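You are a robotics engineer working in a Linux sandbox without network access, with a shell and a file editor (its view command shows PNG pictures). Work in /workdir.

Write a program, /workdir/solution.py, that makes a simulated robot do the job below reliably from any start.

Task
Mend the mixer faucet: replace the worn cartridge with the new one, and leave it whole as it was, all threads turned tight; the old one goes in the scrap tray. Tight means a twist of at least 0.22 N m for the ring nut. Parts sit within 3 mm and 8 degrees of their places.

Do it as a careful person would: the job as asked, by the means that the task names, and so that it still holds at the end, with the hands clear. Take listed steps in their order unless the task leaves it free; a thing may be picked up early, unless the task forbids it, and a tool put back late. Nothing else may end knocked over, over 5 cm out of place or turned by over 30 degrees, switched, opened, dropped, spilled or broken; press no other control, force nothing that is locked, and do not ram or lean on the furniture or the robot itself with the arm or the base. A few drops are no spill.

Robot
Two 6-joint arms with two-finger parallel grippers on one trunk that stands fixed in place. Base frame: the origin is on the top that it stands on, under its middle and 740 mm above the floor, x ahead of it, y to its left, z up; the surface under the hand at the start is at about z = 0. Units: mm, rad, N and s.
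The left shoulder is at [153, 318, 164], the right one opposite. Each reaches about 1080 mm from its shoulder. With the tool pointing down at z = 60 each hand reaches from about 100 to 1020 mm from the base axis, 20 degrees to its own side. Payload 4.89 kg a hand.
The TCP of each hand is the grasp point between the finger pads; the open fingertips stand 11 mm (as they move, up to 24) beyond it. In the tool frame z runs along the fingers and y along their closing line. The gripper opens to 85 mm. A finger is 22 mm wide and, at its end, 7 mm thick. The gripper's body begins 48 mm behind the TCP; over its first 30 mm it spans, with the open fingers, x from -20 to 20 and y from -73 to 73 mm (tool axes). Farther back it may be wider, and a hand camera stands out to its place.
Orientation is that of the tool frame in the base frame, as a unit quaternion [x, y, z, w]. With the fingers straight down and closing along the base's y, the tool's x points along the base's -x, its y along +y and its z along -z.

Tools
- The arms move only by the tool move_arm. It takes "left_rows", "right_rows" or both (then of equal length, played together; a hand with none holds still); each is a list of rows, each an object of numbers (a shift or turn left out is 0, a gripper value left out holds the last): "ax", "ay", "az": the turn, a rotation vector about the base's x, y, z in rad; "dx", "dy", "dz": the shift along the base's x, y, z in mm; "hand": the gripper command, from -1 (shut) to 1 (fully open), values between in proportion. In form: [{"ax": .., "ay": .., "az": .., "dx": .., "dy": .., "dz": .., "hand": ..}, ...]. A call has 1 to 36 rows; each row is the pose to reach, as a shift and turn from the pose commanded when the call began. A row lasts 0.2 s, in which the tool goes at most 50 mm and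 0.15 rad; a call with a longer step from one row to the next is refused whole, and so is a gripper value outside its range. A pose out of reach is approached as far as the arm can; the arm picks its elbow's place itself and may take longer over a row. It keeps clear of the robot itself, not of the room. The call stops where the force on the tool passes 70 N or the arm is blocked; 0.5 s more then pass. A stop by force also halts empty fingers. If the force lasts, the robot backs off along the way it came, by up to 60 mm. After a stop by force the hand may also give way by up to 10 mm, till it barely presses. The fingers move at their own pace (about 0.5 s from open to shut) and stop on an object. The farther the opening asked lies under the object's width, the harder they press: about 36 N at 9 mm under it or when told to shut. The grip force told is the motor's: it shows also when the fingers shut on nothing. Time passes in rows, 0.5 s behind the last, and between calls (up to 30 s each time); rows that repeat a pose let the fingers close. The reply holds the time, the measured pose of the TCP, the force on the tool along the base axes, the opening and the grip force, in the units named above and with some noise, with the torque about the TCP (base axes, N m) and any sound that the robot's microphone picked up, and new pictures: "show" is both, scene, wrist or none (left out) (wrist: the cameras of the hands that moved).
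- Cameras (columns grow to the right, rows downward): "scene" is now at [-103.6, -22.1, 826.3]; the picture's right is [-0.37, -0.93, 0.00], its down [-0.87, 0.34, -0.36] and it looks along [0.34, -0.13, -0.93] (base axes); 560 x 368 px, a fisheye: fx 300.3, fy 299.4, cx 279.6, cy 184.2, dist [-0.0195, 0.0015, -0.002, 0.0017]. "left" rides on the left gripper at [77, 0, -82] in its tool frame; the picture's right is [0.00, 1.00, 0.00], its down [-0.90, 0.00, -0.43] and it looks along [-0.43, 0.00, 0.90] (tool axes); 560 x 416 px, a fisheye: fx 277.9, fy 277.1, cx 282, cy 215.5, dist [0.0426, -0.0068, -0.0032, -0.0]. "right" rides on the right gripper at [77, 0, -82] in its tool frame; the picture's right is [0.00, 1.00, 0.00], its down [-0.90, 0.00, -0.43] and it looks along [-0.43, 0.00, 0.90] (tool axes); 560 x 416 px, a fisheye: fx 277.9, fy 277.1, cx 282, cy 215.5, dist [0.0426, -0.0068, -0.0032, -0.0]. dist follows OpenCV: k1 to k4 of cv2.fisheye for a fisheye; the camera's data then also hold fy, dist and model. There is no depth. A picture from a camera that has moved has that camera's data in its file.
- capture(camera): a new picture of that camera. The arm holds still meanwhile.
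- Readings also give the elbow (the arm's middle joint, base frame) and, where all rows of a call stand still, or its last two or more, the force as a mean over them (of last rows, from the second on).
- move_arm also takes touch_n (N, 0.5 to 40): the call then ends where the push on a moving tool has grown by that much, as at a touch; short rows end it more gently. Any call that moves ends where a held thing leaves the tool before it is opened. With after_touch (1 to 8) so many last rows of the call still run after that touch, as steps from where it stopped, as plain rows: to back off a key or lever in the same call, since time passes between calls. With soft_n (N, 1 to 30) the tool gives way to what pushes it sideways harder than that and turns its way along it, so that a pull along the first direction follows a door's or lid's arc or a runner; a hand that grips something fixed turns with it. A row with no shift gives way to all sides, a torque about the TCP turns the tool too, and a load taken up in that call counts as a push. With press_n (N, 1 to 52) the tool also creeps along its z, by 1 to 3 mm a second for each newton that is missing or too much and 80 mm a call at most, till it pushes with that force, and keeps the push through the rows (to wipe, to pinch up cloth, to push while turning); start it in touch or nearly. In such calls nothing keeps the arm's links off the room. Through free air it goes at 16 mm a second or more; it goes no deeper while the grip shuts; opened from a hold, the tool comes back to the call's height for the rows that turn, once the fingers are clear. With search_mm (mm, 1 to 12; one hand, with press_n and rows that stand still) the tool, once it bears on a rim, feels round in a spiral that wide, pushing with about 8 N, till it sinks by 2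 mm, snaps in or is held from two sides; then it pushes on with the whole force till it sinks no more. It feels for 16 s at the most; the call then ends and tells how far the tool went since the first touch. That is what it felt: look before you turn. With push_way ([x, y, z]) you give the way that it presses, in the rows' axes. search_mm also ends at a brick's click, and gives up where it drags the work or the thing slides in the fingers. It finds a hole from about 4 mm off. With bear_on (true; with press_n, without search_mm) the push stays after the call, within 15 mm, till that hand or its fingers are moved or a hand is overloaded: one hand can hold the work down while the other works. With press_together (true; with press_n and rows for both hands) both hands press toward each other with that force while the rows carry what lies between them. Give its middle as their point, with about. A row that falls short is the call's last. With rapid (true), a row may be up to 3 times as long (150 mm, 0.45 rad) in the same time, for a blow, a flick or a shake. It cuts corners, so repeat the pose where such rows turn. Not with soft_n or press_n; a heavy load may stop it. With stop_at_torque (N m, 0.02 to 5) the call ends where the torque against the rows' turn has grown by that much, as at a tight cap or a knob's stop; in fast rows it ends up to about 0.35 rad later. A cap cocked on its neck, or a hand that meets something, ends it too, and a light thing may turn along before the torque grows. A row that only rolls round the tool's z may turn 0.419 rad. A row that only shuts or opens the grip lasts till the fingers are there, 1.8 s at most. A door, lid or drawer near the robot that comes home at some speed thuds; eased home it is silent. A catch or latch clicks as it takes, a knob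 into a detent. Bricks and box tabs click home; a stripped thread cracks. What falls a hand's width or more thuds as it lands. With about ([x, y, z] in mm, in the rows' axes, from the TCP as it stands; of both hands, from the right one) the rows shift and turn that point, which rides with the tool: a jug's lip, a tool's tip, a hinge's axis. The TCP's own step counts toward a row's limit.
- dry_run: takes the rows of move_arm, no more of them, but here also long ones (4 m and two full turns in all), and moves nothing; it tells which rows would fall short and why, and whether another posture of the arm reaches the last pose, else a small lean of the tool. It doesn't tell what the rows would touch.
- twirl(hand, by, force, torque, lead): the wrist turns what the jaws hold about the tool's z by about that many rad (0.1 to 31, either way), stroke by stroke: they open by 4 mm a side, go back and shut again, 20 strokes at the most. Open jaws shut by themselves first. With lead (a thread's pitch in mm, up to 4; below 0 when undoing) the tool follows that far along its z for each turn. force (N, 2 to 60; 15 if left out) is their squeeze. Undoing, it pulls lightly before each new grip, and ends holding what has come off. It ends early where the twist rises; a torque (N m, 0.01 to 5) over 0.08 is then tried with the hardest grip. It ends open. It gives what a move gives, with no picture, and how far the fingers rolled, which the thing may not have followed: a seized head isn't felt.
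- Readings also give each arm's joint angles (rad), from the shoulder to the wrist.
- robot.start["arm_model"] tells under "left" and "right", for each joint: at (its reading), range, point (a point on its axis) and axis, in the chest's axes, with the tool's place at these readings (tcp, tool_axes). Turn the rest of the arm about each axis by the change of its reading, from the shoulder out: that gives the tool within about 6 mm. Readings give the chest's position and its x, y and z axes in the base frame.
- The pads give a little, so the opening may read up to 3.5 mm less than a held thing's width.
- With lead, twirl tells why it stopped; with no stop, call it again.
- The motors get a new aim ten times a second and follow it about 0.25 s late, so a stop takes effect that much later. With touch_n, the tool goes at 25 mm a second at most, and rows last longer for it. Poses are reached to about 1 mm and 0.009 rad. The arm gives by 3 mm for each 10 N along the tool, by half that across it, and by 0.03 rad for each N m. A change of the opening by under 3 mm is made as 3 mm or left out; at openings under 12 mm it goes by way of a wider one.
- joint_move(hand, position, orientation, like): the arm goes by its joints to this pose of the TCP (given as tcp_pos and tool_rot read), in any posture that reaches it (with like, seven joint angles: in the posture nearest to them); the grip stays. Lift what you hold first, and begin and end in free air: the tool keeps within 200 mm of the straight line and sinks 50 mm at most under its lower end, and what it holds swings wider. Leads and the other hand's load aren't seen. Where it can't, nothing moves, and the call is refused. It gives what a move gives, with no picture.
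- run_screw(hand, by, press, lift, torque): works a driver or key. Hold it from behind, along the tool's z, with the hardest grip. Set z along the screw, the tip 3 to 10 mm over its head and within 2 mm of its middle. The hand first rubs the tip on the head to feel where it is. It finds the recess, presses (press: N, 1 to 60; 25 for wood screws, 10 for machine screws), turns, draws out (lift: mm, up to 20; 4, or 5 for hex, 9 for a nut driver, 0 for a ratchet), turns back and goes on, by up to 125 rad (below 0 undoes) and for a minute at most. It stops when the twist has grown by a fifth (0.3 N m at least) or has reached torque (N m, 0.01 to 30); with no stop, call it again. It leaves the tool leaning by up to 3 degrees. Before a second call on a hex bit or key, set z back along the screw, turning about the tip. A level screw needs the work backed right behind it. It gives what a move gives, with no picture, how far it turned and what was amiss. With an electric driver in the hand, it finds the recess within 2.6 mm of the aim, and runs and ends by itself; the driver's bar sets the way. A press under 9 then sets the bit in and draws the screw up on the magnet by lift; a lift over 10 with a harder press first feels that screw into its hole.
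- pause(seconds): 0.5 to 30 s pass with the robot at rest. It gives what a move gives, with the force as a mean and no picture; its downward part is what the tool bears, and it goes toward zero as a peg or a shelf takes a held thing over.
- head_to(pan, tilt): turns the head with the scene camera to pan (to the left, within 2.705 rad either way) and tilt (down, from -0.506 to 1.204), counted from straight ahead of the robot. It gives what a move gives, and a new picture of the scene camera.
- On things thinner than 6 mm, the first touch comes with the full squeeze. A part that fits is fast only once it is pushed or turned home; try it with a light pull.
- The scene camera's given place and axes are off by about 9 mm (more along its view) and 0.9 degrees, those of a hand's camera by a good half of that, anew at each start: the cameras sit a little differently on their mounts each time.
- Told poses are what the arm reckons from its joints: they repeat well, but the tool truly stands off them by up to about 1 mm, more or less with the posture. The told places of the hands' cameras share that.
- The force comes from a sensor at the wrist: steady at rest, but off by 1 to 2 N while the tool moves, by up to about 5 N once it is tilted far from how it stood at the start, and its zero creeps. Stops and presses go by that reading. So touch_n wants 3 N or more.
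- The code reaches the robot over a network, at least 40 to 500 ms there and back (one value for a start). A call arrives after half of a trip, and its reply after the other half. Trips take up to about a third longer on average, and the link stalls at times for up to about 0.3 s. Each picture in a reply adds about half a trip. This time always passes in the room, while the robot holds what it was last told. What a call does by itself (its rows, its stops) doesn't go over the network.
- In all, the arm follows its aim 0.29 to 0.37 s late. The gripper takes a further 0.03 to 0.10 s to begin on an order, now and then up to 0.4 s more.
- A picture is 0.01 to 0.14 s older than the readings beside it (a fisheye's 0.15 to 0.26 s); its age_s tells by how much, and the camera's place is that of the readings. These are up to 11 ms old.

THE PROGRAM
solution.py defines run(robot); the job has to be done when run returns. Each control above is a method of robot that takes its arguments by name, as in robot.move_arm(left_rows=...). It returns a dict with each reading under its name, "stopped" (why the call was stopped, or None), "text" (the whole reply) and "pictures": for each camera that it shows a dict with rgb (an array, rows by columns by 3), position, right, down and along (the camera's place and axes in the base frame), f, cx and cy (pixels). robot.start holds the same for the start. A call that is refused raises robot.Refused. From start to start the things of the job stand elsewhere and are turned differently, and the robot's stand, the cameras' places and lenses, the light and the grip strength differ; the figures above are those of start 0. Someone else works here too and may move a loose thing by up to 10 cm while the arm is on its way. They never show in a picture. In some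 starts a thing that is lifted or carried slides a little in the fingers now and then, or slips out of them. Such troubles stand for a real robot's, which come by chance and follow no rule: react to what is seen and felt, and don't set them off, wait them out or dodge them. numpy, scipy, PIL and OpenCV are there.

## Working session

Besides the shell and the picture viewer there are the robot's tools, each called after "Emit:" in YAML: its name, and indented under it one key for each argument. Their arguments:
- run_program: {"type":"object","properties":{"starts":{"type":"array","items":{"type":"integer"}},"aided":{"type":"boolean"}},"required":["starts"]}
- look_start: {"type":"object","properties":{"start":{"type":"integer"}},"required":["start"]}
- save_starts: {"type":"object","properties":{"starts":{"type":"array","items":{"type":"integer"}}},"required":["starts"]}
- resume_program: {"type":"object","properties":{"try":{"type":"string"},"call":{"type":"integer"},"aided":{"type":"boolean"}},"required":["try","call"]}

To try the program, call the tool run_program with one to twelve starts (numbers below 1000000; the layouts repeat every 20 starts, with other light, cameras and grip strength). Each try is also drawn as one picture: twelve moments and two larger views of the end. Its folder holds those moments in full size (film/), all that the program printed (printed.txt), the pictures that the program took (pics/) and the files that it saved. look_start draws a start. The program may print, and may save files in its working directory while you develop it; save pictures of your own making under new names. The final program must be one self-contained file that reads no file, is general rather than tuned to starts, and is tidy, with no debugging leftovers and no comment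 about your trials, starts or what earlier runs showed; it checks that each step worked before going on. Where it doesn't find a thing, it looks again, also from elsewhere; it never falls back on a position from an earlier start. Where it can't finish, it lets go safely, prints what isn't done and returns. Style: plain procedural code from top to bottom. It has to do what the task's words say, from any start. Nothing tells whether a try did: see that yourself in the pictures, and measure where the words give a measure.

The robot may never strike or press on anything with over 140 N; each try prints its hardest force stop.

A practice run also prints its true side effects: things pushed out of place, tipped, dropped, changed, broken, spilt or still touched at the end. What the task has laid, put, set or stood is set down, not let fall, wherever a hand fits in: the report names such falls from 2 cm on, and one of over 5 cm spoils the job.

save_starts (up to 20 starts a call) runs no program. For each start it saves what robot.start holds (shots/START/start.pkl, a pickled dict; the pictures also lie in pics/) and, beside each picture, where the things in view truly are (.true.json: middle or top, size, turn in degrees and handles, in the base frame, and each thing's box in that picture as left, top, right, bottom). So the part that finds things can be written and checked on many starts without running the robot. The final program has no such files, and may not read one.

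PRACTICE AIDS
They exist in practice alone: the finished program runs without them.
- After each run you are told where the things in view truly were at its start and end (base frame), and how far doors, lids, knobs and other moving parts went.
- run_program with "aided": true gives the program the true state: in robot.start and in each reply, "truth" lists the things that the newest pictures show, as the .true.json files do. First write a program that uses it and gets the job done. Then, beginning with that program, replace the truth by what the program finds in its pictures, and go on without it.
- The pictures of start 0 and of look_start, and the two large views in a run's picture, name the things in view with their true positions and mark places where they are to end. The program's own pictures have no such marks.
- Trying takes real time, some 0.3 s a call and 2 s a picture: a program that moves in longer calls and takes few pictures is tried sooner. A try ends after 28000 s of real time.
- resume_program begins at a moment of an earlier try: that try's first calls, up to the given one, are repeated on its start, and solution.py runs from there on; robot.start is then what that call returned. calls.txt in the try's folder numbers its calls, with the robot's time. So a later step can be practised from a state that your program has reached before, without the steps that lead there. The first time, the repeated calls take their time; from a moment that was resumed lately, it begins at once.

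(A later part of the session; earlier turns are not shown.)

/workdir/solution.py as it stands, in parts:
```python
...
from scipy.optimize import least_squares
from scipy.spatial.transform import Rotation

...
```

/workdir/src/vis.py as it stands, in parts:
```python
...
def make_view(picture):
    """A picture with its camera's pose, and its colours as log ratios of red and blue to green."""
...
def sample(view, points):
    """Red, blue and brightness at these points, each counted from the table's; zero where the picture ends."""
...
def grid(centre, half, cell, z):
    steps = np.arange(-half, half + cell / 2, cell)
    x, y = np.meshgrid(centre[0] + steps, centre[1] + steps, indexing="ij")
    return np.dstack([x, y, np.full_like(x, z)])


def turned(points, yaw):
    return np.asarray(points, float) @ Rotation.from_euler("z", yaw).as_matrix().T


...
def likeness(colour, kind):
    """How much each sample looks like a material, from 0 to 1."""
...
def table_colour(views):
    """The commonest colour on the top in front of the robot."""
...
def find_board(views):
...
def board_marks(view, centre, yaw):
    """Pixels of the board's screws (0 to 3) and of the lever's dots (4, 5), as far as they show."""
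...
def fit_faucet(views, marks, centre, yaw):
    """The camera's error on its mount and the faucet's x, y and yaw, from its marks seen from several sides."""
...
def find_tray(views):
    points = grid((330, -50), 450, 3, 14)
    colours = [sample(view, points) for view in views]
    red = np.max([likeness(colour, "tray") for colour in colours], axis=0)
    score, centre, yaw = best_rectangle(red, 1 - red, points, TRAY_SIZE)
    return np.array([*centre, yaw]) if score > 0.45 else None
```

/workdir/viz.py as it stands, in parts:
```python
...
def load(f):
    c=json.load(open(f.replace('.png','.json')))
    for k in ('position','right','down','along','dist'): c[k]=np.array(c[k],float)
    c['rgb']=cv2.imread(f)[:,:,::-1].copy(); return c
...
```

View /workdir/tmp/a.png

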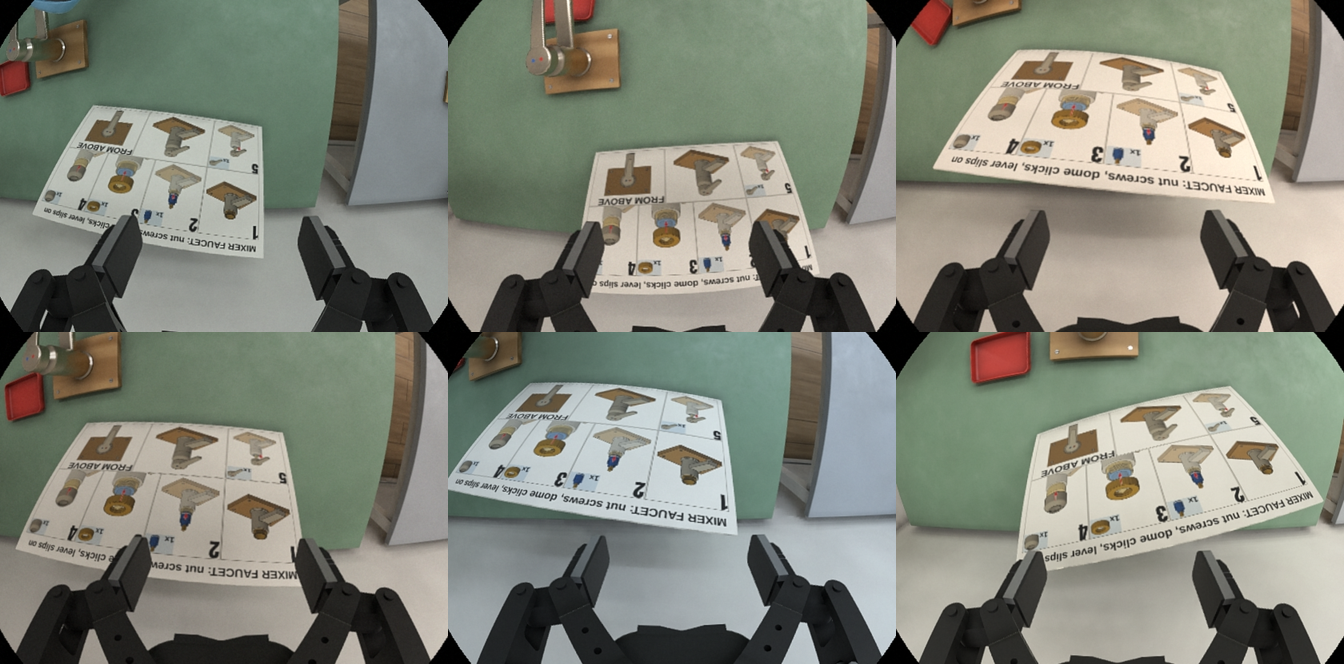

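```bash
cd /workdir && cat > src/base.py <<'E'


# ---------------------------------------------------------------- the right hand's motions

def orientation(yaw, tilt):
    return Rotation.from_euler("ZY", [yaw, tilt]) * DOWN


def near_angle(angle, reference, period=2 * math.pi):
    return angle + period * round((reference - angle) / period)


def command(name, **arguments):
    reply = getattr(STATE["robot"], name)(**arguments)
    if "right_tcp_pos" in reply:
        STATE["reply"] = reply
    return reply


def reading(name):
    return np.array(STATE["reply"]["right_" + name], float)


def here():
    """The measured pose of the hand: x, y, z, yaw, tilt. The yaw counts whole turns of the wrist."""
    axes = Rotation.from_quat(reading("tool_rot")).as_matrix()
    joints = reading("joint angles")
    yaw = near_angle(math.atan2(-axes[0, 1], axes[1, 1]), joints[0] - joints[6])
    tilt = math.atan2(-(axes[0, 2] * math.cos(yaw) + axes[1, 2] * math.sin(yaw)), -axes[2, 2])
    return np.array([*reading("tcp_pos"), yaw, tilt])


def at_height(pose, z):
    return np.array([pose[0], pose[1], z, pose[3], pose[4]])


def wrist_middle(place):
    """The yaw at which the wrist is in the middle of its range, with the hand over this place."""
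    x, y = np.subtract(place[:2], STATE["shoulder"])
    return math.atan2(y, x) - math.asin(min(1.0, WRIST_OFFSET / math.hypot(x, y)))


def row(shift=(0, 0, 0), turn=(0, 0, 0), opening=None):
    values = dict(zip(("dx", "dy", "dz", "ax", "ay", "az"), map(float, (*shift, *turn))))
    if opening is not None:
        values["hand"] = float(np.clip(opening / 42.5 - 1, -1, 1))
    return values


def steps_through(start, waypoints, step, turn_step):
    poses = [np.array(start, float)]
    for point in waypoints:
        first, change = poses[-1], np.subtract(point, poses[-1])
        count = math.ceil(max(np.linalg.norm(change[:3]) / step, np.linalg.norm(change[3:]) / turn_step) - 0.02)
        poses += [first + change * k / count for k in range(1, count + 1)]
    return poses[1:] + [np.array(waypoints[-1], float)]


def rows_through(poses, opening=None):
    origin, back = reading("tcp_pos"), Rotation.from_quat(reading("tool_rot")).inv()
    rows, last = [], np.zeros(3)
    for pose in poses:
        turn = (orientation(pose[3], pose[4]) * back).as_rotvec()
        other = turn * (1 - 2 * math.pi / max(np.linalg.norm(turn), 1e-9))
        last = min((turn, other), key=lambda vector: np.linalg.norm(vector - last))
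        rows.append(row(pose[:3] - origin, last, opening))
    return rows


def move(*waypoints, opening=None, step=40.0, **options):
    """Goes through these poses in straight lines; False if the hand was stopped or fell short."""
    poses = steps_through(here(), waypoints, step, 0.135)
    while poses:
        count = 36 if len(poses) <= 36 else 30
        reply = command("move_arm", right_rows=rows_through(poses[:count], opening), **options)
        if reply["stopped"] or "out of reach" in reply["text"]:
            return False
        poses = poses[count:]
    return True


def reachable(*waypoints):
    rows = rows_through(steps_through(here(), waypoints, 400.0, 1.0))
    return "fall short" not in command("dry_run", right_rows=rows)["text"]


def route(goal):
    """Up, across and down; the hand turns in the middle part of the way."""
    start = here()
    level = max(CARRY_Z, start[2], goal[2])
    first, last = at_height(start, level), at_height(goal, level)
    early, late = first.copy(), last.copy()
    early[:2] += (last[:2] - first[:2]) / 3
    late[:2] -= (last[:2] - first[:2]) / 3
    return [first, early, late, last, np.array(goal, float)]


def travel(goal, opening=None):
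    return move(*route(goal), opening=opening)


def descend(z, touch=6.0):
    """Goes straight down to this height; False if it met something on the way."""
    return move(at_height(here(), z), step=5.0, touch_n=touch)


def nudge(shift):
    return not command("move_arm", right_rows=[row(shift)] * 2)["stopped"]


def ease():
    """Lets the arm's aim follow the force on the hand, so that it no longer pushes."""
    force = reading("contact_force")
    if np.linalg.norm(force) > 3:
        nudge(force * ARM_GIVE)


def press(force, seconds=2.0, **options):
    command("move_arm", right_rows=[row()] * round(seconds / 0.2), press_n=force, **options)


def roll(angle, rise=0.0, step=0.15, **options):
    count = math.ceil(abs(angle) / step)
    rows = [row((0, 0, rise * k / count), (0, 0, angle * k / count)) for k in range(1, count + 1)]
    return not command("move_arm", right_rows=rows, **options)["stopped"]


def set_fingers(opening):
    command("move_arm", right_rows=[row(opening=opening)])


def holds(width):
    return abs(reading("opening") - width) < 2.5


def grip(width):
    set_fingers(0)
    ease()
    return holds(width)


def finger_reach(opening):
    """How far the fingertips stand beyond the TCP."""
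    return math.sqrt(57.15 ** 2 - (opening / 2 - 5.6) ** 2) - 32.7


def park_left_hand():
    start = np.array([*STATE["reply"]["left_tcp_pos"], 0, 0], float)
    stops = [at_height(start, LEFT_PARKING[0][2])] + [np.array([*place, 0, 0]) for place in LEFT_PARKING]
    command("move_arm", left_rows=[row(pose[:3] - start[:3]) for pose in steps_through(start, stops, 45.0, 1.0)])
E
cat > src/const.py <<'E'
"""Changes the cartridge of a mixer faucet with the right hand. Lengths are in mm, angles in rad."""
import math

import cv2
import numpy as np
from scipy import ndimage
from scipy.optimize import least_squares
from scipy.spatial.transform import Rotation

# The robot.
DOWN = Rotation.from_quat([0.0, 1.0, 0.0, 0.0])
ARM_GIVE = np.array([0.15, 0.15, 0.3])
WRIST_OFFSET = 127.0
WRIST_RANGE = 2.9
CARRY_Z = 230.0
HOVER_Z = 120.0
LEFT_PARKING = [(480.0, 600.0, 450.0), (220.0, 800.0, 450.0)]
SURVEY_PLACES = [(440.0, -200.0), (240.0, -170.0), (240.0, 130.0)]
SURVEY_Z = 420.0

# The faucet in its own frame: the origin is on the table under its axis, the spout points along -x.
BOARD_SIZE = (120.0, 170.0)
BOARD_TOP = 15.0
SCREWS = np.array([[45.0, 70.0, 16.0], [45.0, -70.0, 16.0], [-45.0, -70.0, 16.0], [-45.0, 70.0, 16.0]])
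DOT_GAP = 14.0
LEVER_TOP = 166.0
TRAY_SIZE = (100.0, 140.0)
THREAD_PITCH = 1.5
TIGHT_TORQUE = 0.42
STROKE = 5.2

# Per part: the fingers' opening on it, the TCP's height over its foot, its height, its foot's height on the faucet,
# its radius, and the opening at which the fingertips bear on its top.
PARTS = {
    "lever": {"width": 45.5, "grip": 23.0, "height": 24.5, "seat": 141.5, "radius": 23.0, "probe": 0.0},
    "dome": {"width": 53.6, "grip": 23.0, "height": 38.0, "seat": 105.0, "radius": 27.0, "probe": 27.0},
    "ring nut": {"width": 47.6, "grip": 23.0, "height": 16.4, "seat": 112.6, "radius": 24.0, "probe": 32.0},
    "worn cartridge": {"width": 23.9, "grip": 63.0, "height": 72.0, "seat": 90.0, "radius": 20.0, "probe": 0.0},
    "new cartridge": {"width": 8.7, "grip": 79.0, "height": 72.0, "seat": 90.0, "radius": 20.0, "probe": 0.0},
}
STEM_WIDTH = 12.4

STATE = {}


class Trouble(Exception):
    """The job cannot go on."""
E
cat > src/room.py <<'E'


# ---------------------------------------------------------------- room on the table

def block(x_range, y_range, top, pose):
    """Columns (x, y, top) that fill a rectangle given in the frame of a thing at pose (x, y, yaw)."""
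    x, y = np.meshgrid(*(np.linspace(*span, math.ceil((span[1] - span[0]) / 10) + 1) for span in (x_range, y_range)))
    return turned(np.c_[x.ravel(), y.ravel(), np.full(x.size, top)], pose[2]) + [pose[0], pose[1], 0]


def part_columns(name, pose):
    half = 0.8 * PARTS[name]["radius"]
    return block((-98 if name == "lever" else -half, half), (-half, half), PARTS[name]["height"] + 4, pose)


def known_columns(skip=None):
    faucet, board, tray = STATE["faucet"], np.array(BOARD_SIZE) / 2, np.array(TRAY_SIZE) / 2
    columns = [block((-board[0], board[0]), (-board[1], board[1]), BOARD_TOP, faucet),
               block((-24, 24), (-24, 24), LEVER_TOP, faucet), block((-115, 0), (-15, 15), 88, faucet),
               block((-tray[0], tray[0]), (-tray[1], tray[1]), 22, STATE["tray"])]
    return np.concatenate(columns + [part_columns(name, pose) for name, pose in STATE["loose"].items() if name != skip])


def unknown_columns(views):
    """Whatever is not bare table in any view, and is no known thing, counts as tall."""
    points = grid((350, -50), 520, 5, 0)
    bare = np.max([likeness(sample(view, points), "table") for view in views], axis=0) > 0.5
    taken = points[::2, ::2][ndimage.binary_opening(~bare, iterations=2)[::2, ::2]]
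    taken = taken[cKDTree(known_columns()[:, :2]).query(taken[:, :2])[0] > 25]
    return taken + [0, 0, 270]


def clearance(pose, opening, skip=None):
    """The least distance between the hand at this pose and what stands on the table."""
    balls = np.array([[0, side * (opening / 2 + out), z, radius] for side in (-1, 1)
                      for out, z, radius in ((2, 12, 10), (8, -12, 13), (16, -36, 16))]
                     + [[0, -48, -66, 24], [0, 48, -66, 24], [0, 0, -100, 42], [0, 0, -170, 50], [77, 0, -90, 28]])
    centres = orientation(pose[3], pose[4]).apply(balls[:, :3]) + pose[:3]
    columns = np.concatenate([known_columns(skip), STATE["unknown"]])
    offsets = centres[:, None] - columns[None]
    offsets[..., 2] = np.maximum(offsets[..., 2], 0)
    return (np.linalg.norm(offsets, axis=-1).min(1) - balls[:, 3]).min()


def free_spot(name):
    """The place nearest to the faucet where this part can stand with room for the hand around it."""
    faucet = STATE["faucet"]
    places = grid((400, -130), 300, 10, 0).reshape(-1, 3)[:, :2]
    reach = np.linalg.norm(places - STATE["shoulder"], axis=1)
    places = places[(reach > 300) & (reach < 720) & (places[:, 0] > 180)]
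    outline = part_columns(name, (0, 0, faucet[2]))[:, :2]
    columns = np.concatenate([known_columns(name), STATE["unknown"]])
    room = np.full(len(places), 70.0)
    for low, high, margin in ((0, 50, 0), (50, 300, 35)):
        tree = cKDTree(columns[(columns[:, 2] >= low) & (columns[:, 2] < high), :2])
        room = np.minimum(room, tree.query(places[:, None] + outline[None])[0].min(1) - margin)
    way = faucet[:2] + (places[:, None] - faucet[:2]) * np.linspace(0.4, 1, 8)[None, :, None]
    room[cKDTree(STATE["unknown"][:, :2]).query(way)[0].min(1) < 60] = 0
    best = np.argmax(room - 0.1 * np.linalg.norm(places - faucet[:2], axis=1))
    if room[best] < 20:
        raise Trouble("there is no free room for the " + name)
    return places[best]


def hand_yaws(place, yaw=0.0, period=math.pi / 12):
    """The yaws, a period apart, that the wrist allows over this place; the nearest to its present one first."""
    middle = wrist_middle(place)
    yaws = near_angle(yaw, middle, period) + period * np.arange(-12, 13)
    return sorted(yaws[np.abs(yaws - middle) < WRIST_RANGE], key=lambda value: abs(value - here()[3]))


def best_pose(poses, opening, skip=None):
    """The first of the poses with the most room that the arm can reach from above, or None."""
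    rooms = [min(clearance(pose, opening, skip), 15.0) for pose in poses]
    for k in sorted(range(len(poses)), key=lambda k: -round(rooms[k] / 5)):
        if rooms[k] > -12 and reachable(*route(poses[k])):
            return np.array(poses[k])
    return None
E
sed -i 's/^from scipy.spatial.transform import Rotation/from scipy.spatial import cKDTree\nfrom scipy.spatial.transform import Rotation/' src/const.py
cat > src/main.py <<'E'


# ---------------------------------------------------------------- looking

def look():
    return make_view(command("capture", camera="right")["pictures"]["right"])


def look_from(pose):
    travel(pose, opening=85)
    return look()


def survey():
    """Finds the faucet, the tray, the new cartridge and the free room, and sets the hand camera right."""
    views = [look_from((x, y, SURVEY_Z, 0, 0)) for x, y in SURVEY_PLACES]
    STATE["table_colour"] = table_colour(views)
    board = find_board(views)
    if board is None:
        raise Trouble("the faucet was not found")
    centre, yaw = board[:2]
    close = [look_from((centre[0] + out * math.cos(turn), centre[1] + out * math.sin(turn), 240, turn, 0))
             for turn, out in ((math.pi, 0), (math.pi / 2, 50), (0, 0))]
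    for group in (close, close + views):
        marks = [board_marks(view, centre, yaw) for view in group]
        STATE["mount"], STATE["faucet"], misfit = fit_faucet(group, marks, centre, yaw)
        centre, yaw = STATE["faucet"][:2], STATE["faucet"][2]
    note("faucet", STATE["faucet"], misfit, STATE["mount"])
    if misfit > 1:
        raise Trouble("the faucet's place is not clear")
    STATE["tray"] = find_tray(views)
    STATE["loose"]["new cartridge"] = true_pose("new cartridge")
    STATE["unknown"] = unknown_columns(views + close)


def sight(name):
    look()
    pose = true_pose(name)
    note("sight", name, pose)
    return pose


# ---------------------------------------------------------------- parts on the table

def spread(width):
    return min(width + 22, 80)


def set_down(name, place, floor=0.0):
    """Stands the held part at this place and lets go; False if it was lost or met something."""
    part = PARTS[name]
    height = floor + part["grip"]
    yaw = hand_yaws(place, here()[3], 2 * math.pi)
    travel((*place, height + 35, yaw[0] if yaw else wrist_middle(place), 0))
    if not holds(part["width"]):
        return False
    descend(height - 6, touch=4)
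    note("set down", name, here()[2] - height)
    ease()
    set_fingers(spread(part["width"]))
    move(at_height(here(), HOVER_Z))
    return True


def pick_up(name):
    """Takes a part from the table, centred in the fingers; False if that failed."""
    part = PARTS[name]
    period = {"lever": 2 * math.pi, "new cartridge": math.pi / 2}.get(name, math.pi / 12)
    opening = spread(part["width"])
    for _ in range(4):
        x, y, yaw = STATE["loose"][name]
        poses = [(x, y, part["grip"], turn, 0) for turn in hand_yaws((x, y), yaw, period)]
        pose = best_pose(poses, opening, name)
        if pose is None:
            raise Trouble("the %s cannot be reached" % name)
        travel(at_height(pose, HOVER_Z), opening=opening)
        seen = sight(name)
        if seen is None:
            look_from((x, y, 400, 0, 0))
            seen = true_pose(name)
            if seen is None:
                raise Trouble("the %s was not found" % name)
        STATE["loose"][name] = seen
        if math.dist(seen[:2], (x, y)) < 6:
            break
    pose[:2], pose[3] = seen[:2], near_angle(seen[2], pose[3], period) if period > 1 else pose[3]
    move(at_height(pose, HOVER_Z - 10))
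    if not descend(pose[2]):
        move(at_height(here(), HOVER_Z))
        return False
    set_fingers(0)
    if name in ("dome", "ring nut"):
        set_fingers(opening)
        pose[3] += math.copysign(math.pi / 2, wrist_middle(pose) - pose[3])
        move(pose)
        set_fingers(0)
    width = float(reading("opening"))
    if not holds(part["width"]) and not (name == "new cartridge" and holds(STEM_WIDTH)):
        set_fingers(opening)
        move(at_height(here(), HOVER_Z))
        return False
    lifted = at_height(pose, pose[2] + 10)
    lifted[:2] *= max(1, min(1 + 25 / math.hypot(*pose[:2]), 130 / math.hypot(*pose[:2])))
    move(at_height(pose, lifted[2]), lifted, at_height(lifted, HOVER_Z))
    STATE["held yaw"] = seen[2] - pose[3] if period > 1 else 0
    STATE["held width"] = width
    return holds(width)


# ---------------------------------------------------------------- parts on the faucet

def over_faucet(z, yaw=0.0, period=math.pi):
    x, y, heading = STATE["faucet"]
    return np.array([x, y, z, hand_yaws((x, y), heading + yaw, period)[0], 0])


def feel_top(name, force=4.0):
    """Bears on the part's top with the fingertips and tells the height of that top."""
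    part = PARTS[name]
    reach, top = finger_reach(part["probe"]), part["seat"] + part["height"]
    if math.dist(here()[:2], STATE["faucet"][:2]) < 10:
        move(at_height(here(), max(here()[2], CARRY_Z - 20)))
    travel(over_faucet(CARRY_Z - 10), opening=part["probe"])
    descend(top + reach - 8, touch=4)
    if force > 4:
        press(force)
    height = here()[2] - reach
    note("top", name, height)
    ease()
    move(at_height(here(), CARRY_Z - 10))
    return height


def take_hold(name, rise=0.0, period=math.pi):
    part = PARTS[name]
    pose = over_faucet(part["seat"] + part["grip"] + rise, period=2 * math.pi if name == "lever" else period)
    travel(at_height(pose, CARRY_Z - 20), opening=spread(part["width"]))
    return descend(pose[2]) and grip(part["width"])


def wind_wrist(name, side):
    """Opens, turns the hand to one end of the wrist's range and grips again."""
    set_fingers(PARTS[name]["width"] + 14)
    roll(wrist_middle(here()) + side * STROKE / 2 - here()[3], step=0.4)
    move([*STATE["faucet"][:2], *here()[2:4], 0])
    return grip(PARTS[name]["width"])


def unscrew():
    for _ in range(8):
        if not wind_wrist("ring nut", -1):
            return False
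        roll(STROKE, THREAD_PITCH * STROKE / (2 * math.pi), step=0.25)
        nudge((0, 0, 2))
        if reading("contact_force")[2] > -3.5:
            return True
        nudge((0, 0, -2))
    return False


def screw_tight():
    for _ in range(8):
        if not wind_wrist("ring nut", 1):
            return False
        if not roll(-STROKE, press_n=4, stop_at_torque=0.12):
            for _ in range(16):
                roll(-0.02)
                if reading("torque")[2] > TIGHT_TORQUE:
                    return True
        ease()
    return False


def lift_off(name):
    """Draws the part off the faucet; False if the hand comes up empty."""
    part = PARTS[name]
    if take_hold(name) and (name != "ring nut" or unscrew()):
        move(at_height(here(), here()[2] + 25), step=3.0)
        move(at_height(here(), CARRY_Z), step=20.0)
        if holds(part["width"]):
            return True
    set_fingers(spread(part["width"]))
    move(at_height(here(), CARRY_Z))
    return False


def take_off(name):
    STATE["tops"][name] = feel_top(name)
    for _ in range(3):
        if lift_off(name):
            break
    else:
        raise Trouble("the %s did not come off" % name)
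    look()
    if name == "worn cartridge":
        place, floor = STATE["tray"][:2], 4.0
    else:
        place, floor = free_spot(name), 0.0
    if not set_down(name, place, floor):
        look_from((*here()[:2], 400, 0, 0))
        raise Trouble("the %s was dropped" % name)
    STATE["loose"][name] = np.array([*place, STATE["faucet"][2]])
    sight(name)


def lower_on(name):
    part = PARTS[name]
    seated = part["seat"] + part["grip"]
    start, stuck, force = {"new cartridge": (216, 15, 15), "ring nut": (195, 12, 5), "dome": (195, 14, 12),
                           "lever": (200, 11, 10)}[name]
    period = {"lever": 2 * math.pi, "new cartridge": math.pi}.get(name, math.pi / 12)
    pose = over_faucet(start, -STATE["held yaw"] + (math.pi / 2 if name == "new cartridge" else 0), period)
    travel(pose)
    look()
    if not holds(STATE["held width"]):
        return False
    descend(seated - 2, touch=4)
    note("touch", name, here()[2] - seated)
    if here()[2] > seated + stuck:
        press(max(force, 8), search_mm=4)
        note("search", name, here()[2] - seated)
    press(force, soft_n=2)
    note("press", name, here()[2] - seated)
    ease()
    set_fingers(spread(part["width"]))
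    return True


def fit(name):
    for _ in range(3):
        if pick_up(name):
            break
    else:
        raise Trouble("the %s could not be picked up" % name)
    del STATE["loose"][name]
    if not lower_on(name):
        look_from((*here()[:2], 400, 0, 0))
        raise Trouble("the %s was dropped" % name)
    if name == "ring nut":
        move(at_height(here(), PARTS[name]["seat"] + PARTS[name]["grip"] + 4.7))
        tight = screw_tight()
        note("tight", tight, reading("torque")[2])
        set_fingers(spread(PARTS[name]["width"]))
    top = feel_top(name, {"new cartridge": 20, "ring nut": 4, "dome": 40, "lever": 15}[name])
    error = top - STATE["tops"]["worn cartridge" if name == "new cartridge" else name]
    note("FIT", name, error)
    look()
    if abs(error) > 2:
        raise Trouble("the %s is not seated" % name)


def run(robot):
    shoulder = robot.start["arm_model"]["right"]["point"][0][:2]
    STATE.update(robot=robot, reply=robot.start, mount=np.zeros(6), loose={}, tops={},
                 shoulder=np.add(shoulder, robot.start["chest position"][:2]))
    try:
        park_left_hand()
        survey()
        for name in ("lever", "dome", "ring nut", "worn cartridge"):
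            take_off(name)
        for name in ("new cartridge", "ring nut", "dome", "lever"):
            fit(name)
        print("The faucet is mended.")
    except Trouble as trouble:
        print("Not done:", trouble)
    move(at_height(here(), 330))
    look()
E
cat > src/dev.py <<'E'


# ================================================================ development only
import pickle as _pickle
_LOG = open("log.txt", "w")
_DEV = {"n": 0, "truth": {}, "shots": [], "new": {}}
_command = command


def _fmt(value):
    if isinstance(value, (np.ndarray, list, tuple)):
        return "[" + " ".join(_fmt(v) for v in value) + "]"
    if isinstance(value, (float, np.floating)):
        return "%.2f" % value
    return str(value)


def note(*values):
    _LOG.write("## " + " ".join(_fmt(v) for v in values) + "\n")
    _LOG.flush()


def command(name, **arguments):
    import sys
    reply = _command(name, **arguments)
    _DEV["n"] += 1
    frame, names = sys._getframe(1), []
    while frame and len(names) < 4 and frame.f_code.co_name != "run":
        names.append(frame.f_code.co_name)
        frame = frame.f_back
    line = "%d %s" % (_DEV["n"], ">".join(names[::-1]))
    if "right_tcp_pos" in reply:
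        pose = here()
        extra = [l[:170] for l in reply["text"].split("\n")
                 if not l.startswith(("time", "left_", "right_", "chest", "head pan", "left joints", "right joints"))]
        line += " t=%.1f %s y%.1f t%.1f F%s Tz%.2f op%.1f %s" % (
            reply["time"], reply["right_tcp_pos"], math.degrees(pose[3]), math.degrees(pose[4]),
            reply["right_contact_force"], reply["right_torque"][2], reply["right_opening"], extra or "")
    elif name == "dry_run":
        line += " " + reply["text"][:120]
    if name == "capture":
        _DEV["new"] = {o["name"]: o for o in reply.get("truth", [])}
        _DEV["truth"].update(_DEV["new"])
        _DEV["shots"].append({"call": _DEV["n"], "by": names, "truth": _DEV["new"], "pose": here(),
                              "opening": float(reading("opening"))})
        line += " " + "; ".join("%s %s %s/%s" % (o["name"].split()[0][:4] + o["name"].split()[-1][:4], o["centre"], o["yaw"], o["tilt"])
                                for o in _DEV["new"].values() if "centre" in o and o["name"] != "leaflet")
        _pickle.dump({"shots": _DEV["shots"], "state": {k: v for k, v in STATE.items() if k not in ("robot", "reply")}},
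                     open("dev.pkl", "wb"))
    _LOG.write(line + "\n")
    _LOG.flush()
    return reply


def true_pose(name):
    key = {"lever": "faucet lever", "dome": "faucet dome"}.get(name, name)
    thing = _DEV["truth"].get(key)
    if thing is None:
        return None
    x, y, z = thing["centre"]
    if thing["tilt"] > 20:
        raise Trouble("FALLEN %s %s" % (name, thing))
    yaw = math.radians(thing["yaw"] + 90)
    if name == "lever":
        return np.array([x + 37.5 * math.cos(yaw), y + 37.5 * math.sin(yaw), yaw])
    return np.array([x, y, yaw + (math.pi / 2 if "cartridge" in name else 0)])
E
cat > build.sh <<'E'
#!/bin/sh
# build.sh [dev files...]: concatenates the sources into solution.py
cd /workdir
cat src/const.py src/base.py src/vis.py src/room.py src/main.py "$@" > solution.py
python3 -m py_compile solution.py && wc -l solution.py
E
chmod +x build.sh; ./build.sh src/dev.py; python3 - <<'E'
import json
print(json.load(open('/workdir/runs/013_start0/pics/003_right.json')))
E
```

```text
780 solution.py
{'position': [162.7, -170.0, 501.2], 'right': [0.0025, 1.0, 0.0009], 'down': [0.903, -0.0026, 0.4296], 'along': [0.4296, -0.0003, -0.903], 'f': 277.9, 'cx': 282.0, 'cy': 215.5, 'fy': 277.1, 'dist': [0.0426, -0.0068, -0.0032, -0.0], 'model': 'fisheye', 'age_s': 0.188}
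```

```bash
cd /workdir && sed -i 's/ + (math.pi \/ 2 if name == "new cartridge" else 0), period)/, period)/' src/main.py && sed -i 's/yaw + (math.pi \/ 2 if "cartridge" in name else 0)\])/yaw])/' src/dev.py && ./build.sh src/dev.py
```

```text
780 solution.py
```

Emit:
run_program:
  starts: [5,13]
  aided: true

```text
start 5: the program ran to its end; ended at 231 s after 100 calls; force stops 0; side effects: none; picture: runs/014_start5/film.png
truly, at the start (base frame, mm): new cartridge middle [300.0, -124.0, 36.0], turned 176.0 degrees; faucet lever middle [332.0, 30.0, 156.0], turned -90.0 degrees; faucet dome middle [370.0, 30.0, 124.0], turned -90.0 degrees; scrap top [400.0, -170.0, 4.0], turned -90.0 degrees; leaflet middle [604.0, 166.0, 133.0], turned -79.0 degrees; scrap tray middle [400.0, -170.0, 11.0], turned -90.0 degrees
truly, at the end (base frame, mm): new cartridge middle [300.0, -124.0, 36.0], turned 176.0 degrees; faucet lever middle [194.0, 170.0, 13.0], turned -90.0 degrees; ring nut middle [372.0, -209.0, 22.0], turned 33.0 degrees; faucet dome middle [542.0, -179.0, 19.0], turned -90.0 degrees; worn cartridge middle [370.0, 29.0, 127.0], turned -89.0 degrees; scrap top [400.0, -170.0, 4.0], turned -90.0 degrees; scrap tray middle [400.0, -170.0, 11.0], turned -90.0 degrees
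Not done: FALLEN ring nut {'name': 'ring nut', 'centre': [372.0, -209.0, 22.0], 'size': [48.0, 48.0, 17.0], 'yaw': 33.0, 'tilt': 26, 'foot_top_z': [0.0, 44.0]}

start 13: the program ran to its end; ended at 288 s after 134 calls; force stops 0; side effects: none; picture: runs/014_start13/film.png
truly, at the start (base frame, mm): new cartridge middle [101.0, 96.0, 36.0], turned -119.0 degrees; faucet lever middle [182.0, 30.0, 156.0], turned -90.0 degrees; faucet dome middle [220.0, 30.0, 124.0], turned -90.0 degrees; scrap top [250.0, -170.0, 4.0], turned -90.0 degrees; leaflet middle [422.0, 207.0, 133.0], turned -94.0 degrees
truly, at the end (base frame, mm): new cartridge middle [220.0, 30.0, 126.0], turned -90.0 degrees; faucet lever middle [435.0, -180.0, 13.0], turned -90.0 degrees; ring nut middle [509.0, -291.0, 8.0], turned 24.0 degrees; faucet dome middle [391.0, -290.0, 19.0], turned -90.0 degrees; worn cartridge middle [250.0, -167.0, 40.0], turned -89.0 degrees; scrap top [250.0, -170.0, 4.0], turned -90.0 degrees; leaflet middle [422.0, 207.0, 133.0], turned -94.0 degrees; scrap tray middle [250.0, -170.0, 11.0], turned -90.0 degrees
Not done: the new cartridge is not seated
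```

```bash
cd /workdir; ls runs/014_start5; cut -c1-250 runs/014_start5/log.txt
```

```text
calls.txt
dev.pkl
film
film.png
log.txt
pics
printed.txt
solution.py
1 park_left_hand t=4.8 [487.1, -279.2, 361.5] y-0.1 t0.1 F[0.1, 0.2, -0.1] Tz-0.01 op85.2 
2 survey>look_from>travel>move t=7.0 [439.3, -200.0, 419.9] y-0.1 t-0.0 F[0.3, -0.6, 0.3] Tz0.01 op85.2 
3 survey>look_from>look newcart [300.0, -124.0, 36.0] 176.0/0; faucleve [332.0, 30.0, 156.0] -90.0/3; faucdome [370.0, 30.0, 124.0] -90.0/0; scratray [400.0, -170.0, 11.0] -90.0/0
4 survey>look_from>travel>move t=9.9 [240.5, -170.0, 420.0] y-0.1 t-0.0 F[0.4, -0.6, 0.0] Tz-0.02 op85.2 
5 survey>look_from>look newcart [300.0, -124.0, 36.0] 176.0/0; faucleve [332.0, 30.0, 156.0] -90.0/3; faucdome [370.0, 30.0, 124.0] -90.0/0; scratray [400.0, -170.0, 11.0] -90.0/0
6 survey>look_from>travel>move t=13.3 [239.5, 130.2, 419.3] y0.3 t0.1 F[-0.1, -0.6, 0.3] Tz-0.01 op85.2 
7 survey>look_from>look newcart [300.0, -124.0, 36.0] 176.0/0; faucleve [332.0, 30.0, 156.0] -90.0/3; faucdome [370.0, 30.0, 124.0] -90.0/0
8 survey>look_from>travel>move t=21.9 [370.5, 31.6, 240.4] y179.9 t-0.3 F[0.2, 0.2, 0.9] Tz0.01 op85.2 
9 survey>look_from>look newcart [300.0, -124.0, 36.0] 176.0/0; faucleve [332.0, 30.0, 156.0] -90.0/3; faucdome [370.0, 30.0, 124.0] -90.0/0; scratray [400.0, -170.0, 11.0] -90.0/0
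10 survey>look_from>travel>move t=26.4 [369.8, 82.4, 240.2] y90.2 t0.2 F[-0.2, -0.6, 0.3] Tz0.01 op85.2 
11 survey>look_from>look newcart [300.0, -124.0, 36.0] 176.0/0; faucleve [332.0, 30.0, 156.0] -90.0/3; faucdome [370.0, 30.0, 124.0] -90.0/0; scratray [400.0, -170.0, 11.0] -90.0/0
12 survey>look_from>travel>move t=30.8 [370.2, 31.4, 239.6] y-0.1 t-0.1 F[-0.3, 0.4, 0.2] Tz0.00 op85.2 
13 survey>look_from>look newcart [300.0, -124.0, 36.0] 176.0/0; faucleve [332.0, 30.0, 156.0] -90.0/3; faucdome [370.0, 30.0, 124.0] -90.0/0; scratray [400.0, -170.0, 11.0] -90.0/0
## faucet [368.99 28.16 -0.00] 0.13 [-2.43 -3.23 -0.84 -0.00 -0.00 -0.00]
14 take_off>feel_top>move t=33.8 [370.3, 31.5, 239.7] y-0.1 t-0.1 F[-0.1, 0.4, 0.2] Tz-0.01 op85.2 
15 take_off>feel_top>travel>move t=35.8 [368.8, 28.4, 219.9] y-0.1 t0.3 F[0.3, 0.1, 0.9] Tz0.01 op0.0 
16 take_off>feel_top>descend>move t=38.2 [369.5, 28.5, 194.0] y-0.1 t0.3 F[-0.3, -0.2, 2.0] Tz0.01 op0.0 ["stopped in row 8 (right hand): the force on the tool changed by as much as was asked; the commanded pose now lies on the row's line, as far alo
## top lever 169.83
17 take_off>feel_top>move t=39.5 [369.1, 28.4, 219.9] y-0.1 t-0.1 F[0.3, -0.1, -0.1] Tz-0.01 op0.0 
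18 lift_off>take_hold>travel>move t=41.1 [368.8, 27.9, 210.0] y-0.1 t0.3 F[0.1, -0.1, 0.7] Tz-0.03 op67.6 
19 lift_off>take_hold>descend>move t=44.3 [368.9, 28.0, 164.4] y-0.1 t0.3 F[0.0, 0.0, 1.0] Tz0.00 op67.6 
20 lift_off>take_hold>grip>set_fingers t=46.3 [369.2, 28.8, 164.9] y-0.1 t0.3 F[-0.1, -0.1, 0.7] Tz0.00 op45.6 
21 take_off>lift_off>move t=49.3 [368.6, 28.2, 189.7] y-0.1 t0.3 F[-0.1, -0.2, -1.6] Tz-0.02 op45.6 
22 take_off>lift_off>move t=50.9 [368.6, 28.4, 229.9] y-0.1 t0.5 F[-0.3, -0.2, -1.6] Tz-0.03 op45.6 
23 take_off>look newcart [300.0, -124.0, 36.0] 176.0/0; faucleve [332.0, 29.0, 222.0] -90.0/2; faucdome [370.0, 30.0, 124.0] -90.0/0; scratray [400.0, -170.0, 11.0] -90.0/0
24 take_off>set_down>travel>move t=54.9 [229.9, 169.3, 57.7] y-0.1 t-0.3 F[0.0, 0.0, -0.8] Tz-0.01 op45.6 
25 take_off>set_down>descend>move t=57.8 [230.1, 169.9, 21.5] y-0.1 t-0.1 F[0.1, -0.3, 1.3] Tz0.02 op45.6 ["stopped in row 10 (right hand): the force on the tool changed by as much as was asked; the commanded pose now lies on the row's line, as far a
## set down lever -1.50
26 take_off>set_down>set_fingers t=59.1 [230.1, 170.0, 21.4] y-0.1 t-0.1 F[0.2, 0.3, 0.9] Tz0.01 op68.0 
27 take_off>set_down>move t=60.9 [230.1, 170.0, 120.2] y-0.1 t-0.1 F[0.0, 0.0, -0.2] Tz-0.02 op68.0 
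28 take_off>sight>look newcart [300.0, -124.0, 36.0] 176.0/0; faucleve [194.0, 170.0, 13.0] -90.0/0; faucdome [370.0, 30.0, 124.0] -90.0/0; scratray [400.0, -170.0, 11.0] -90.0/0
## sight lever [231.50 170.00 0.00]
29 take_off>feel_top>travel>move t=64.6 [368.7, 27.8, 219.7] y-0.1 t-0.2 F[-0.3, -0.4, 0.6] Tz-0.01 op26.8 
30 take_off>feel_top>descend>move t=68.1 [368.8, 28.0, 166.4] y-0.1 t-0.0 F[0.1, -1.0, 2.3] Tz-0.02 op26.4 ["stopped in row 14 (right hand): the force on the tool changed by as much as was asked; the commanded pose now lies on the row's line, as far 
## top dome 142.50
31 take_off>feel_top>move t=69.7 [368.6, 28.0, 219.8] y-0.1 t-0.0 F[0.0, -0.4, -0.3] Tz-0.02 op26.8 
32 lift_off>take_hold>travel>move t=71.2 [368.8, 28.1, 210.6] y-0.1 t-0.2 F[0.0, -0.3, 0.8] Tz0.01 op75.6 
33 lift_off>take_hold>descend>move t=75.8 [368.7, 28.5, 127.9] y-0.1 t-0.0 F[0.0, -0.1, 1.1] Tz0.00 op75.6 
34 lift_off>take_hold>grip>set_fingers t=77.9 [368.9, 28.9, 128.3] y-0.2 t-0.1 F[1.3, 3.4, 2.7] Tz-0.03 op53.5 
35 take_hold>grip>ease>nudge t=79.2 [368.9, 29.0, 128.3] y-0.2 t-0.1 F[0.4, 0.5, 0.9] Tz-0.03 op53.5 
36 take_off>lift_off>move t=82.2 [368.9, 28.8, 153.5] y-0.1 t-0.0 F[0.0, -0.3, -0.5] Tz-0.03 op53.5 ['heard: pop']
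37 take_off>lift_off>move t=84.2 [368.9, 28.6, 229.7] y-0.1 t-0.0 F[-0.3, -0.1, -0.9] Tz-0.02 op53.5 
38 take_off>look newcart [300.0, -124.0, 36.0] 176.0/0; faucleve [194.0, 170.0, 13.0] -90.0/0; ringnut [370.0, 30.0, 121.0] -90.0/0; faucdome [370.0, 30.0, 226.0] -90.0/0; worncart [370.0, 30.0, 126.0] -90.0/0; scratray [400.0, -170.0, 11.0] -90.0/0
39 take_off>set_down>travel>move t=88.7 [539.7, -179.7, 57.9] y-0.1 t-0.0 F[-0.2, 0.0, 0.4] Tz0.00 op53.5 
40 take_off>set_down>descend>move t=91.5 [540.1, -180.0, 23.0] y-0.1 t-0.0 F[0.3, -0.4, 1.9] Tz0.00 op53.5 ["stopped in row 10 (right hand): the force on the tool changed by as much as was asked; the commanded pose now lies on the row's line, as far 
## set down dome 0.00
41 take_off>set_down>set_fingers t=92.9 [540.0, -180.0, 23.0] y-0.1 t-0.0 F[-0.1, 0.1, 1.0] Tz-0.01 op76.0 
42 take_off>set_down>move t=94.7 [540.4, -179.7, 120.3] y-0.1 t-0.0 F[-0.4, -0.2, -0.3] Tz-0.03 op76.0 
43 take_off>sight>look newcart [300.0, -124.0, 36.0] 176.0/0; faucleve [194.0, 170.0, 13.0] -90.0/0; faucdome [542.0, -179.0, 19.0] -90.0/0; scratray [400.0, -170.0, 11.0] -90.0/0
## sight dome [542.00 -179.00 0.00]
44 take_off>feel_top>travel>move t=98.9 [369.1, 28.4, 220.3] y-0.1 t-0.0 F[0.0, -0.7, 1.1] Tz0.02 op32.4 
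45 take_off>feel_top>descend>move t=103.1 [369.3, 28.4, 152.4] y-0.1 t-0.0 F[0.2, 0.5, 1.5] Tz0.01 op32.4 ["stopped in row 17 (right hand): the force on the tool changed by as much as was asked; the commanded pose now lies on the row's line, as far a
## top ring nut 128.90
46 take_off>feel_top>move t=104.6 [369.0, 28.3, 219.9] y-0.1 t-0.0 F[0.1, 0.0, -0.2] Tz-0.01 op32.4 
47 lift_off>take_hold>travel>move t=106.2 [369.3, 28.5, 210.0] y-0.1 t-0.0 F[0.4, -0.2, 0.6] Tz0.00 op69.6 
48 lift_off>take_hold>descend>move t=110.4 [369.0, 28.4, 135.7] y-0.1 t-0.0 F[0.0, -0.1, 0.8] Tz0.01 op69.6 
49 lift_off>take_hold>grip>set_fingers t=112.4 [369.0, 28.8, 136.3] y-0.1 t-0.3 F[0.7, 3.1, 3.6] Tz0.01 op47.5 
50 take_hold>grip>ease>nudge t=113.8 [369.0, 28.9, 136.3] y-0.1 t-0.2 F[0.6, 1.8, -0.2] Tz0.05 op47.5 
51 lift_off>unscrew>wind_wrist>set_fingers t=115.2 [369.0, 28.9, 136.3] y-0.1 t-0.2 F[-0.2, 0.0, 0.6] Tz0.00 op61.9 
52 lift_off>unscrew>wind_wrist>roll t=117.1 [369.1, 28.9, 136.4] y-107.2 t0.0 F[0.1, 0.2, 0.5] Tz-0.01 op61.9 
53 lift_off>unscrew>wind_wrist>move t=118.3 [368.6, 28.0, 136.0] y-107.0 t0.0 F[-0.3, 0.1, 0.6] Tz0.01 op61.9 
54 unscrew>wind_wrist>grip>set_fingers t=120.3 [369.9, 27.8, 137.0] y-107.1 t0.0 F[3.5, -0.6, 0.8] Tz-0.07 op47.2 
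55 wind_wrist>grip>ease>nudge t=121.7 [369.8, 27.7, 137.0] y-107.1 t0.1 F[2.5, -1.1, 0.5] Tz0.11 op47.2 
56 take_off>lift_off>unscrew>roll t=126.9 [369.2, 28.7, 138.0] y191.0 t-0.2 F[-0.6, 3.9, 0.3] Tz-0.04 op47.2 
57 take_off>lift_off>unscrew>nudge t=128.2 [369.2, 28.7, 138.0] y191.0 t-0.4 F[-1.9, 2.4, -2.9] Tz0.01 op47.2 
58 take_off>lift_off>move t=130.8 [369.2, 28.1, 165.9] y191.0 t-0.1 F[-1.0, 0.1, 0.7] Tz-0.18 op11.2 ['stopped in row 10 (right hand): the held thing left the tool; the commanded pose is now the measured one']
59 take_off>lift_off>move t=132.5 [369.1, 28.0, 229.1] y191.1 t-0.1 F[-0.3, -0.2, -0.3] Tz-0.02 op0.0 ['stopped in row 5 (right hand): the held thing left the tool; the commanded pose is now the measured one']
60 take_off>lift_off>set_fingers t=134.1 [369.3, 28.0, 229.4] y191.1 t-0.2 F[-0.2, 0.1, -0.2] Tz0.00 op70.3 
61 take_off>lift_off>move t=135.3 [369.3, 28.0, 229.4] y191.1 t-0.2 F[-0.2, 0.2, 0.0] Tz-0.01 op70.3 
62 lift_off>take_hold>travel>move t=137.0 [369.0, 28.1, 210.2] y179.8 t0.1 F[-0.1, 0.1, 0.7] Tz0.01 op70.3 
63 lift_off>take_hold>descend>move t=141.2 [369.3, 28.4, 135.7] y179.9 t0.1 F[-0.2, 0.0, 0.7] Tz0.00 op70.3 
64 lift_off>take_hold>grip>set_fingers t=143.2 [369.2, 28.9, 136.4] y179.9 t0.3 F[0.4, 2.6, 2.5] Tz0.04 op47.2 
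65 take_hold>grip>ease>nudge t=144.6 [369.2, 28.9, 136.4] y179.9 t0.2 F[-0.2, 0.5, 0.5] Tz0.01 op47.2 
66 lift_off>unscrew>wind_wrist>set_fingers t=146.0 [369.2, 29.0, 136.4] y179.9 t0.2 F[-0.3, -0.2, 0.7] Tz-0.01 op61.9 
67 lift_off>unscrew>wind_wrist>roll t=149.6 [369.3, 28.9, 136.0] y-107.2 t0.1 F[0.3, -0.1, 0.4] Tz0.01 op61.9 
68 lift_off>unscrew>wind_wrist>move t=150.9 [368.9, 28.0, 136.1] y-107.0 t0.1 F[0.2, 0.1, 0.4] Tz0.03 op61.9 
69 unscrew>wind_wrist>grip>set_fingers t=153.0 [369.8, 27.9, 136.6] y-107.1 t0.1 F[4.8, -0.8, 0.5] Tz-0.04 op47.5 
70 wind_wrist>grip>ease>nudge t=154.3 [369.7, 27.9, 136.6] y-107.1 t0.1 F[2.4, -1.1, 0.4] Tz0.00 op47.5 
71 take_off>lift_off>unscrew>roll t=159.5 [369.2, 28.7, 137.9] y190.7 t-0.1 F[0.1, 3.6, 0.3] Tz-0.02 op47.5 
72 take_off>lift_off>unscrew>nudge t=160.9 [369.2, 28.6, 137.9] y190.8 t-0.1 F[1.3, 5.7, -4.2] Tz-0.02 op47.5 
73 take_off>lift_off>unscrew>nudge t=162.2 [369.2, 28.7, 137.9] y190.8 t-0.1 F[0.2, 4.9, 0.1] Tz-0.03 op47.5 
74 lift_off>unscrew>wind_wrist>set_fingers t=164.0 [369.1, 28.7, 137.9] y190.9 t-0.1 F[0.2, 0.4, 0.1] Tz0.00 op61.9 
75 lift_off>unscrew>wind_wrist>roll t=167.6 [369.5, 27.3, 137.7] y-107.2 t0.0 F[-0.1, 0.5, 0.1] Tz-0.02 op61.9 
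76 lift_off>unscrew>wind_wrist>move t=169.0 [369.2, 28.8, 137.4] y-107.1 t0.1 F[-0.1, 0.2, 0.6] Tz-0.03 op61.9 
77 unscrew>wind_wrist>grip>set_fingers t=171.0 [370.1, 28.4, 137.9] y-107.1 t0.1 F[2.7, -1.3, 0.3] Tz-0.02 op47.2 
78 wind_wrist>grip>ease>nudge t=172.4 [370.1, 28.4, 137.9] y-107.1 t0.1 F[2.7, -1.3, 0.2] Tz-0.01 op47.2 
79 take_off>lift_off>unscrew>roll t=177.8 [370.0, 28.9, 139.4] y190.6 t-0.2 F[0.9, 0.8, 0.6] Tz-0.04 op47.2 
80 take_off>lift_off>unscrew>nudge t=179.1 [370.0, 28.9, 139.4] y190.8 t-0.1 F[2.7, 5.1, -5.1] Tz-0.04 op47.2 
81 take_off>lift_off>unscrew>nudge t=180.5 [370.0, 28.9, 139.4] y190.8 t-0.2 F[0.0, 0.6, 0.3] Tz-0.01 op47.2 
82 lift_off>unscrew>wind_wrist>set_fingers t=181.9 [369.6, 28.2, 139.5] y190.8 t0.1 F[0.0, 0.3, 0.1] Tz0.00 op61.9 
83 lift_off>unscrew>wind_wrist>roll t=185.4 [369.8, 28.1, 138.8] y-107.2 t-0.2 F[0.0, 0.3, 1.0] Tz-0.03 op61.9 
84 lift_off>unscrew>wind_wrist>move t=186.8 [368.6, 28.6, 138.9] y-107.1 t0.2 F[0.2, 0.1, 0.2] Tz-0.03 op61.9 
85 unscrew>wind_wrist>grip>set_fingers t=188.8 [369.9, 28.2, 139.5] y-107.2 t0.3 F[4.8, -2.6, 0.2] Tz-0.01 op47.5 
86 wind_wrist>grip>ease>nudge t=190.2 [369.9, 28.2, 139.5] y-107.2 t0.3 F[2.5, -1.4, 0.4] Tz-0.02 op47.5 
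87 take_off>lift_off>unscrew>roll t=195.4 [369.2, 28.6, 140.4] y190.9 t0.1 F[0.2, 0.8, 0.5] Tz-0.02 op47.5 
88 take_off>lift_off>unscrew>nudge t=196.8 [369.2, 28.9, 142.3] y190.9 t0.2 F[0.0, 0.5, -0.5] Tz-0.01 op47.5 
89 take_off>lift_off>move t=199.8 [369.1, 28.7, 167.3] y191.0 t0.2 F[0.2, 0.0, -0.8] Tz-0.01 op47.5 
90 take_off>lift_off>move t=201.7 [368.6, 28.5, 230.1] y191.0 t0.1 F[0.2, 0.2, -0.5] Tz-0.04 op47.5 
91 take_off>look newcart [300.0, -124.0, 36.0] 176.0/0; faucleve [194.0, 170.0, 13.0] -90.0/0; ringnut [369.0, 30.0, 215.0] 23.0/1; faucdome [542.0, -179.0, 19.0] -90.0/0; worncart [370.0, 29.0, 127.0] -89.0/0; scratray [400.0, -170.0, 11.0] -90.0/0
92 take_off>set_down>travel>move t=209.2 [369.7, -159.9, 229.8] y-16.0 t0.0 F[0.0, 0.5, -0.5] Tz-0.03 op47.5 
93 take_off>set_down>travel>move t=214.2 [369.5, -209.5, 230.1] y-162.4 t0.3 F[0.1, 0.9, -0.2] Tz-0.01 op47.5 ['right hand out of reach, approached as far as the arm can: row 20 (row 20: joint 6 at its end (1 is at the shoulder); short by 1.0 mm and 
94 take_off>set_down>descend>move t=221.2 [370.0, -209.5, 81.6] y-162.3 t0.3 F[0.2, 0.4, 0.3] Tz0.00 op47.5 
95 take_off>set_down>descend>move t=224.0 [370.1, -210.2, 44.5] y-162.3 t0.3 F[0.0, 0.4, 0.0] Tz-0.01 op47.5 ["stopped in row 10 (right hand): the force on the tool changed by as much as was asked; the commanded pose now lies on the row's line, as fa
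## set down ring nut 21.50
96 take_off>set_down>set_fingers t=225.3 [370.2, -210.2, 44.5] y-162.4 t0.3 F[0.2, 0.5, 0.7] Tz0.00 op69.6 
97 take_off>set_down>move t=227.8 [369.5, -209.8, 119.8] y-162.3 t0.3 F[0.0, 0.5, 0.0] Tz-0.02 op69.6 
98 take_off>sight>look newcart [300.0, -124.0, 36.0] 176.0/0; faucleve [194.0, 170.0, 13.0] -90.0/0; ringnut [372.0, -209.0, 22.0] 33.0/26; faucdome [542.0, -179.0, 19.0] -90.0/0; scratray [400.0, -170.0, 11.0] -90.0/0
99 move t=230.7 [370.2, -210.3, 330.6] y-162.4 t0.1 F[-0.2, 0.4, 0.0] Tz-0.03 op69.6 
100 look newcart [300.0, -124.0, 36.0] 176.0/0; faucleve [194.0, 170.0, 13.0] -90.0/0; ringnut [372.0, -209.0, 22.0] 33.0/26; faucdome [542.0, -179.0, 19.0] -90.0/0; worncart [370.0, 29.0, 127.0] -89.0/0; scratray [400.0, -170.0, 11.0] -90.0/0
```

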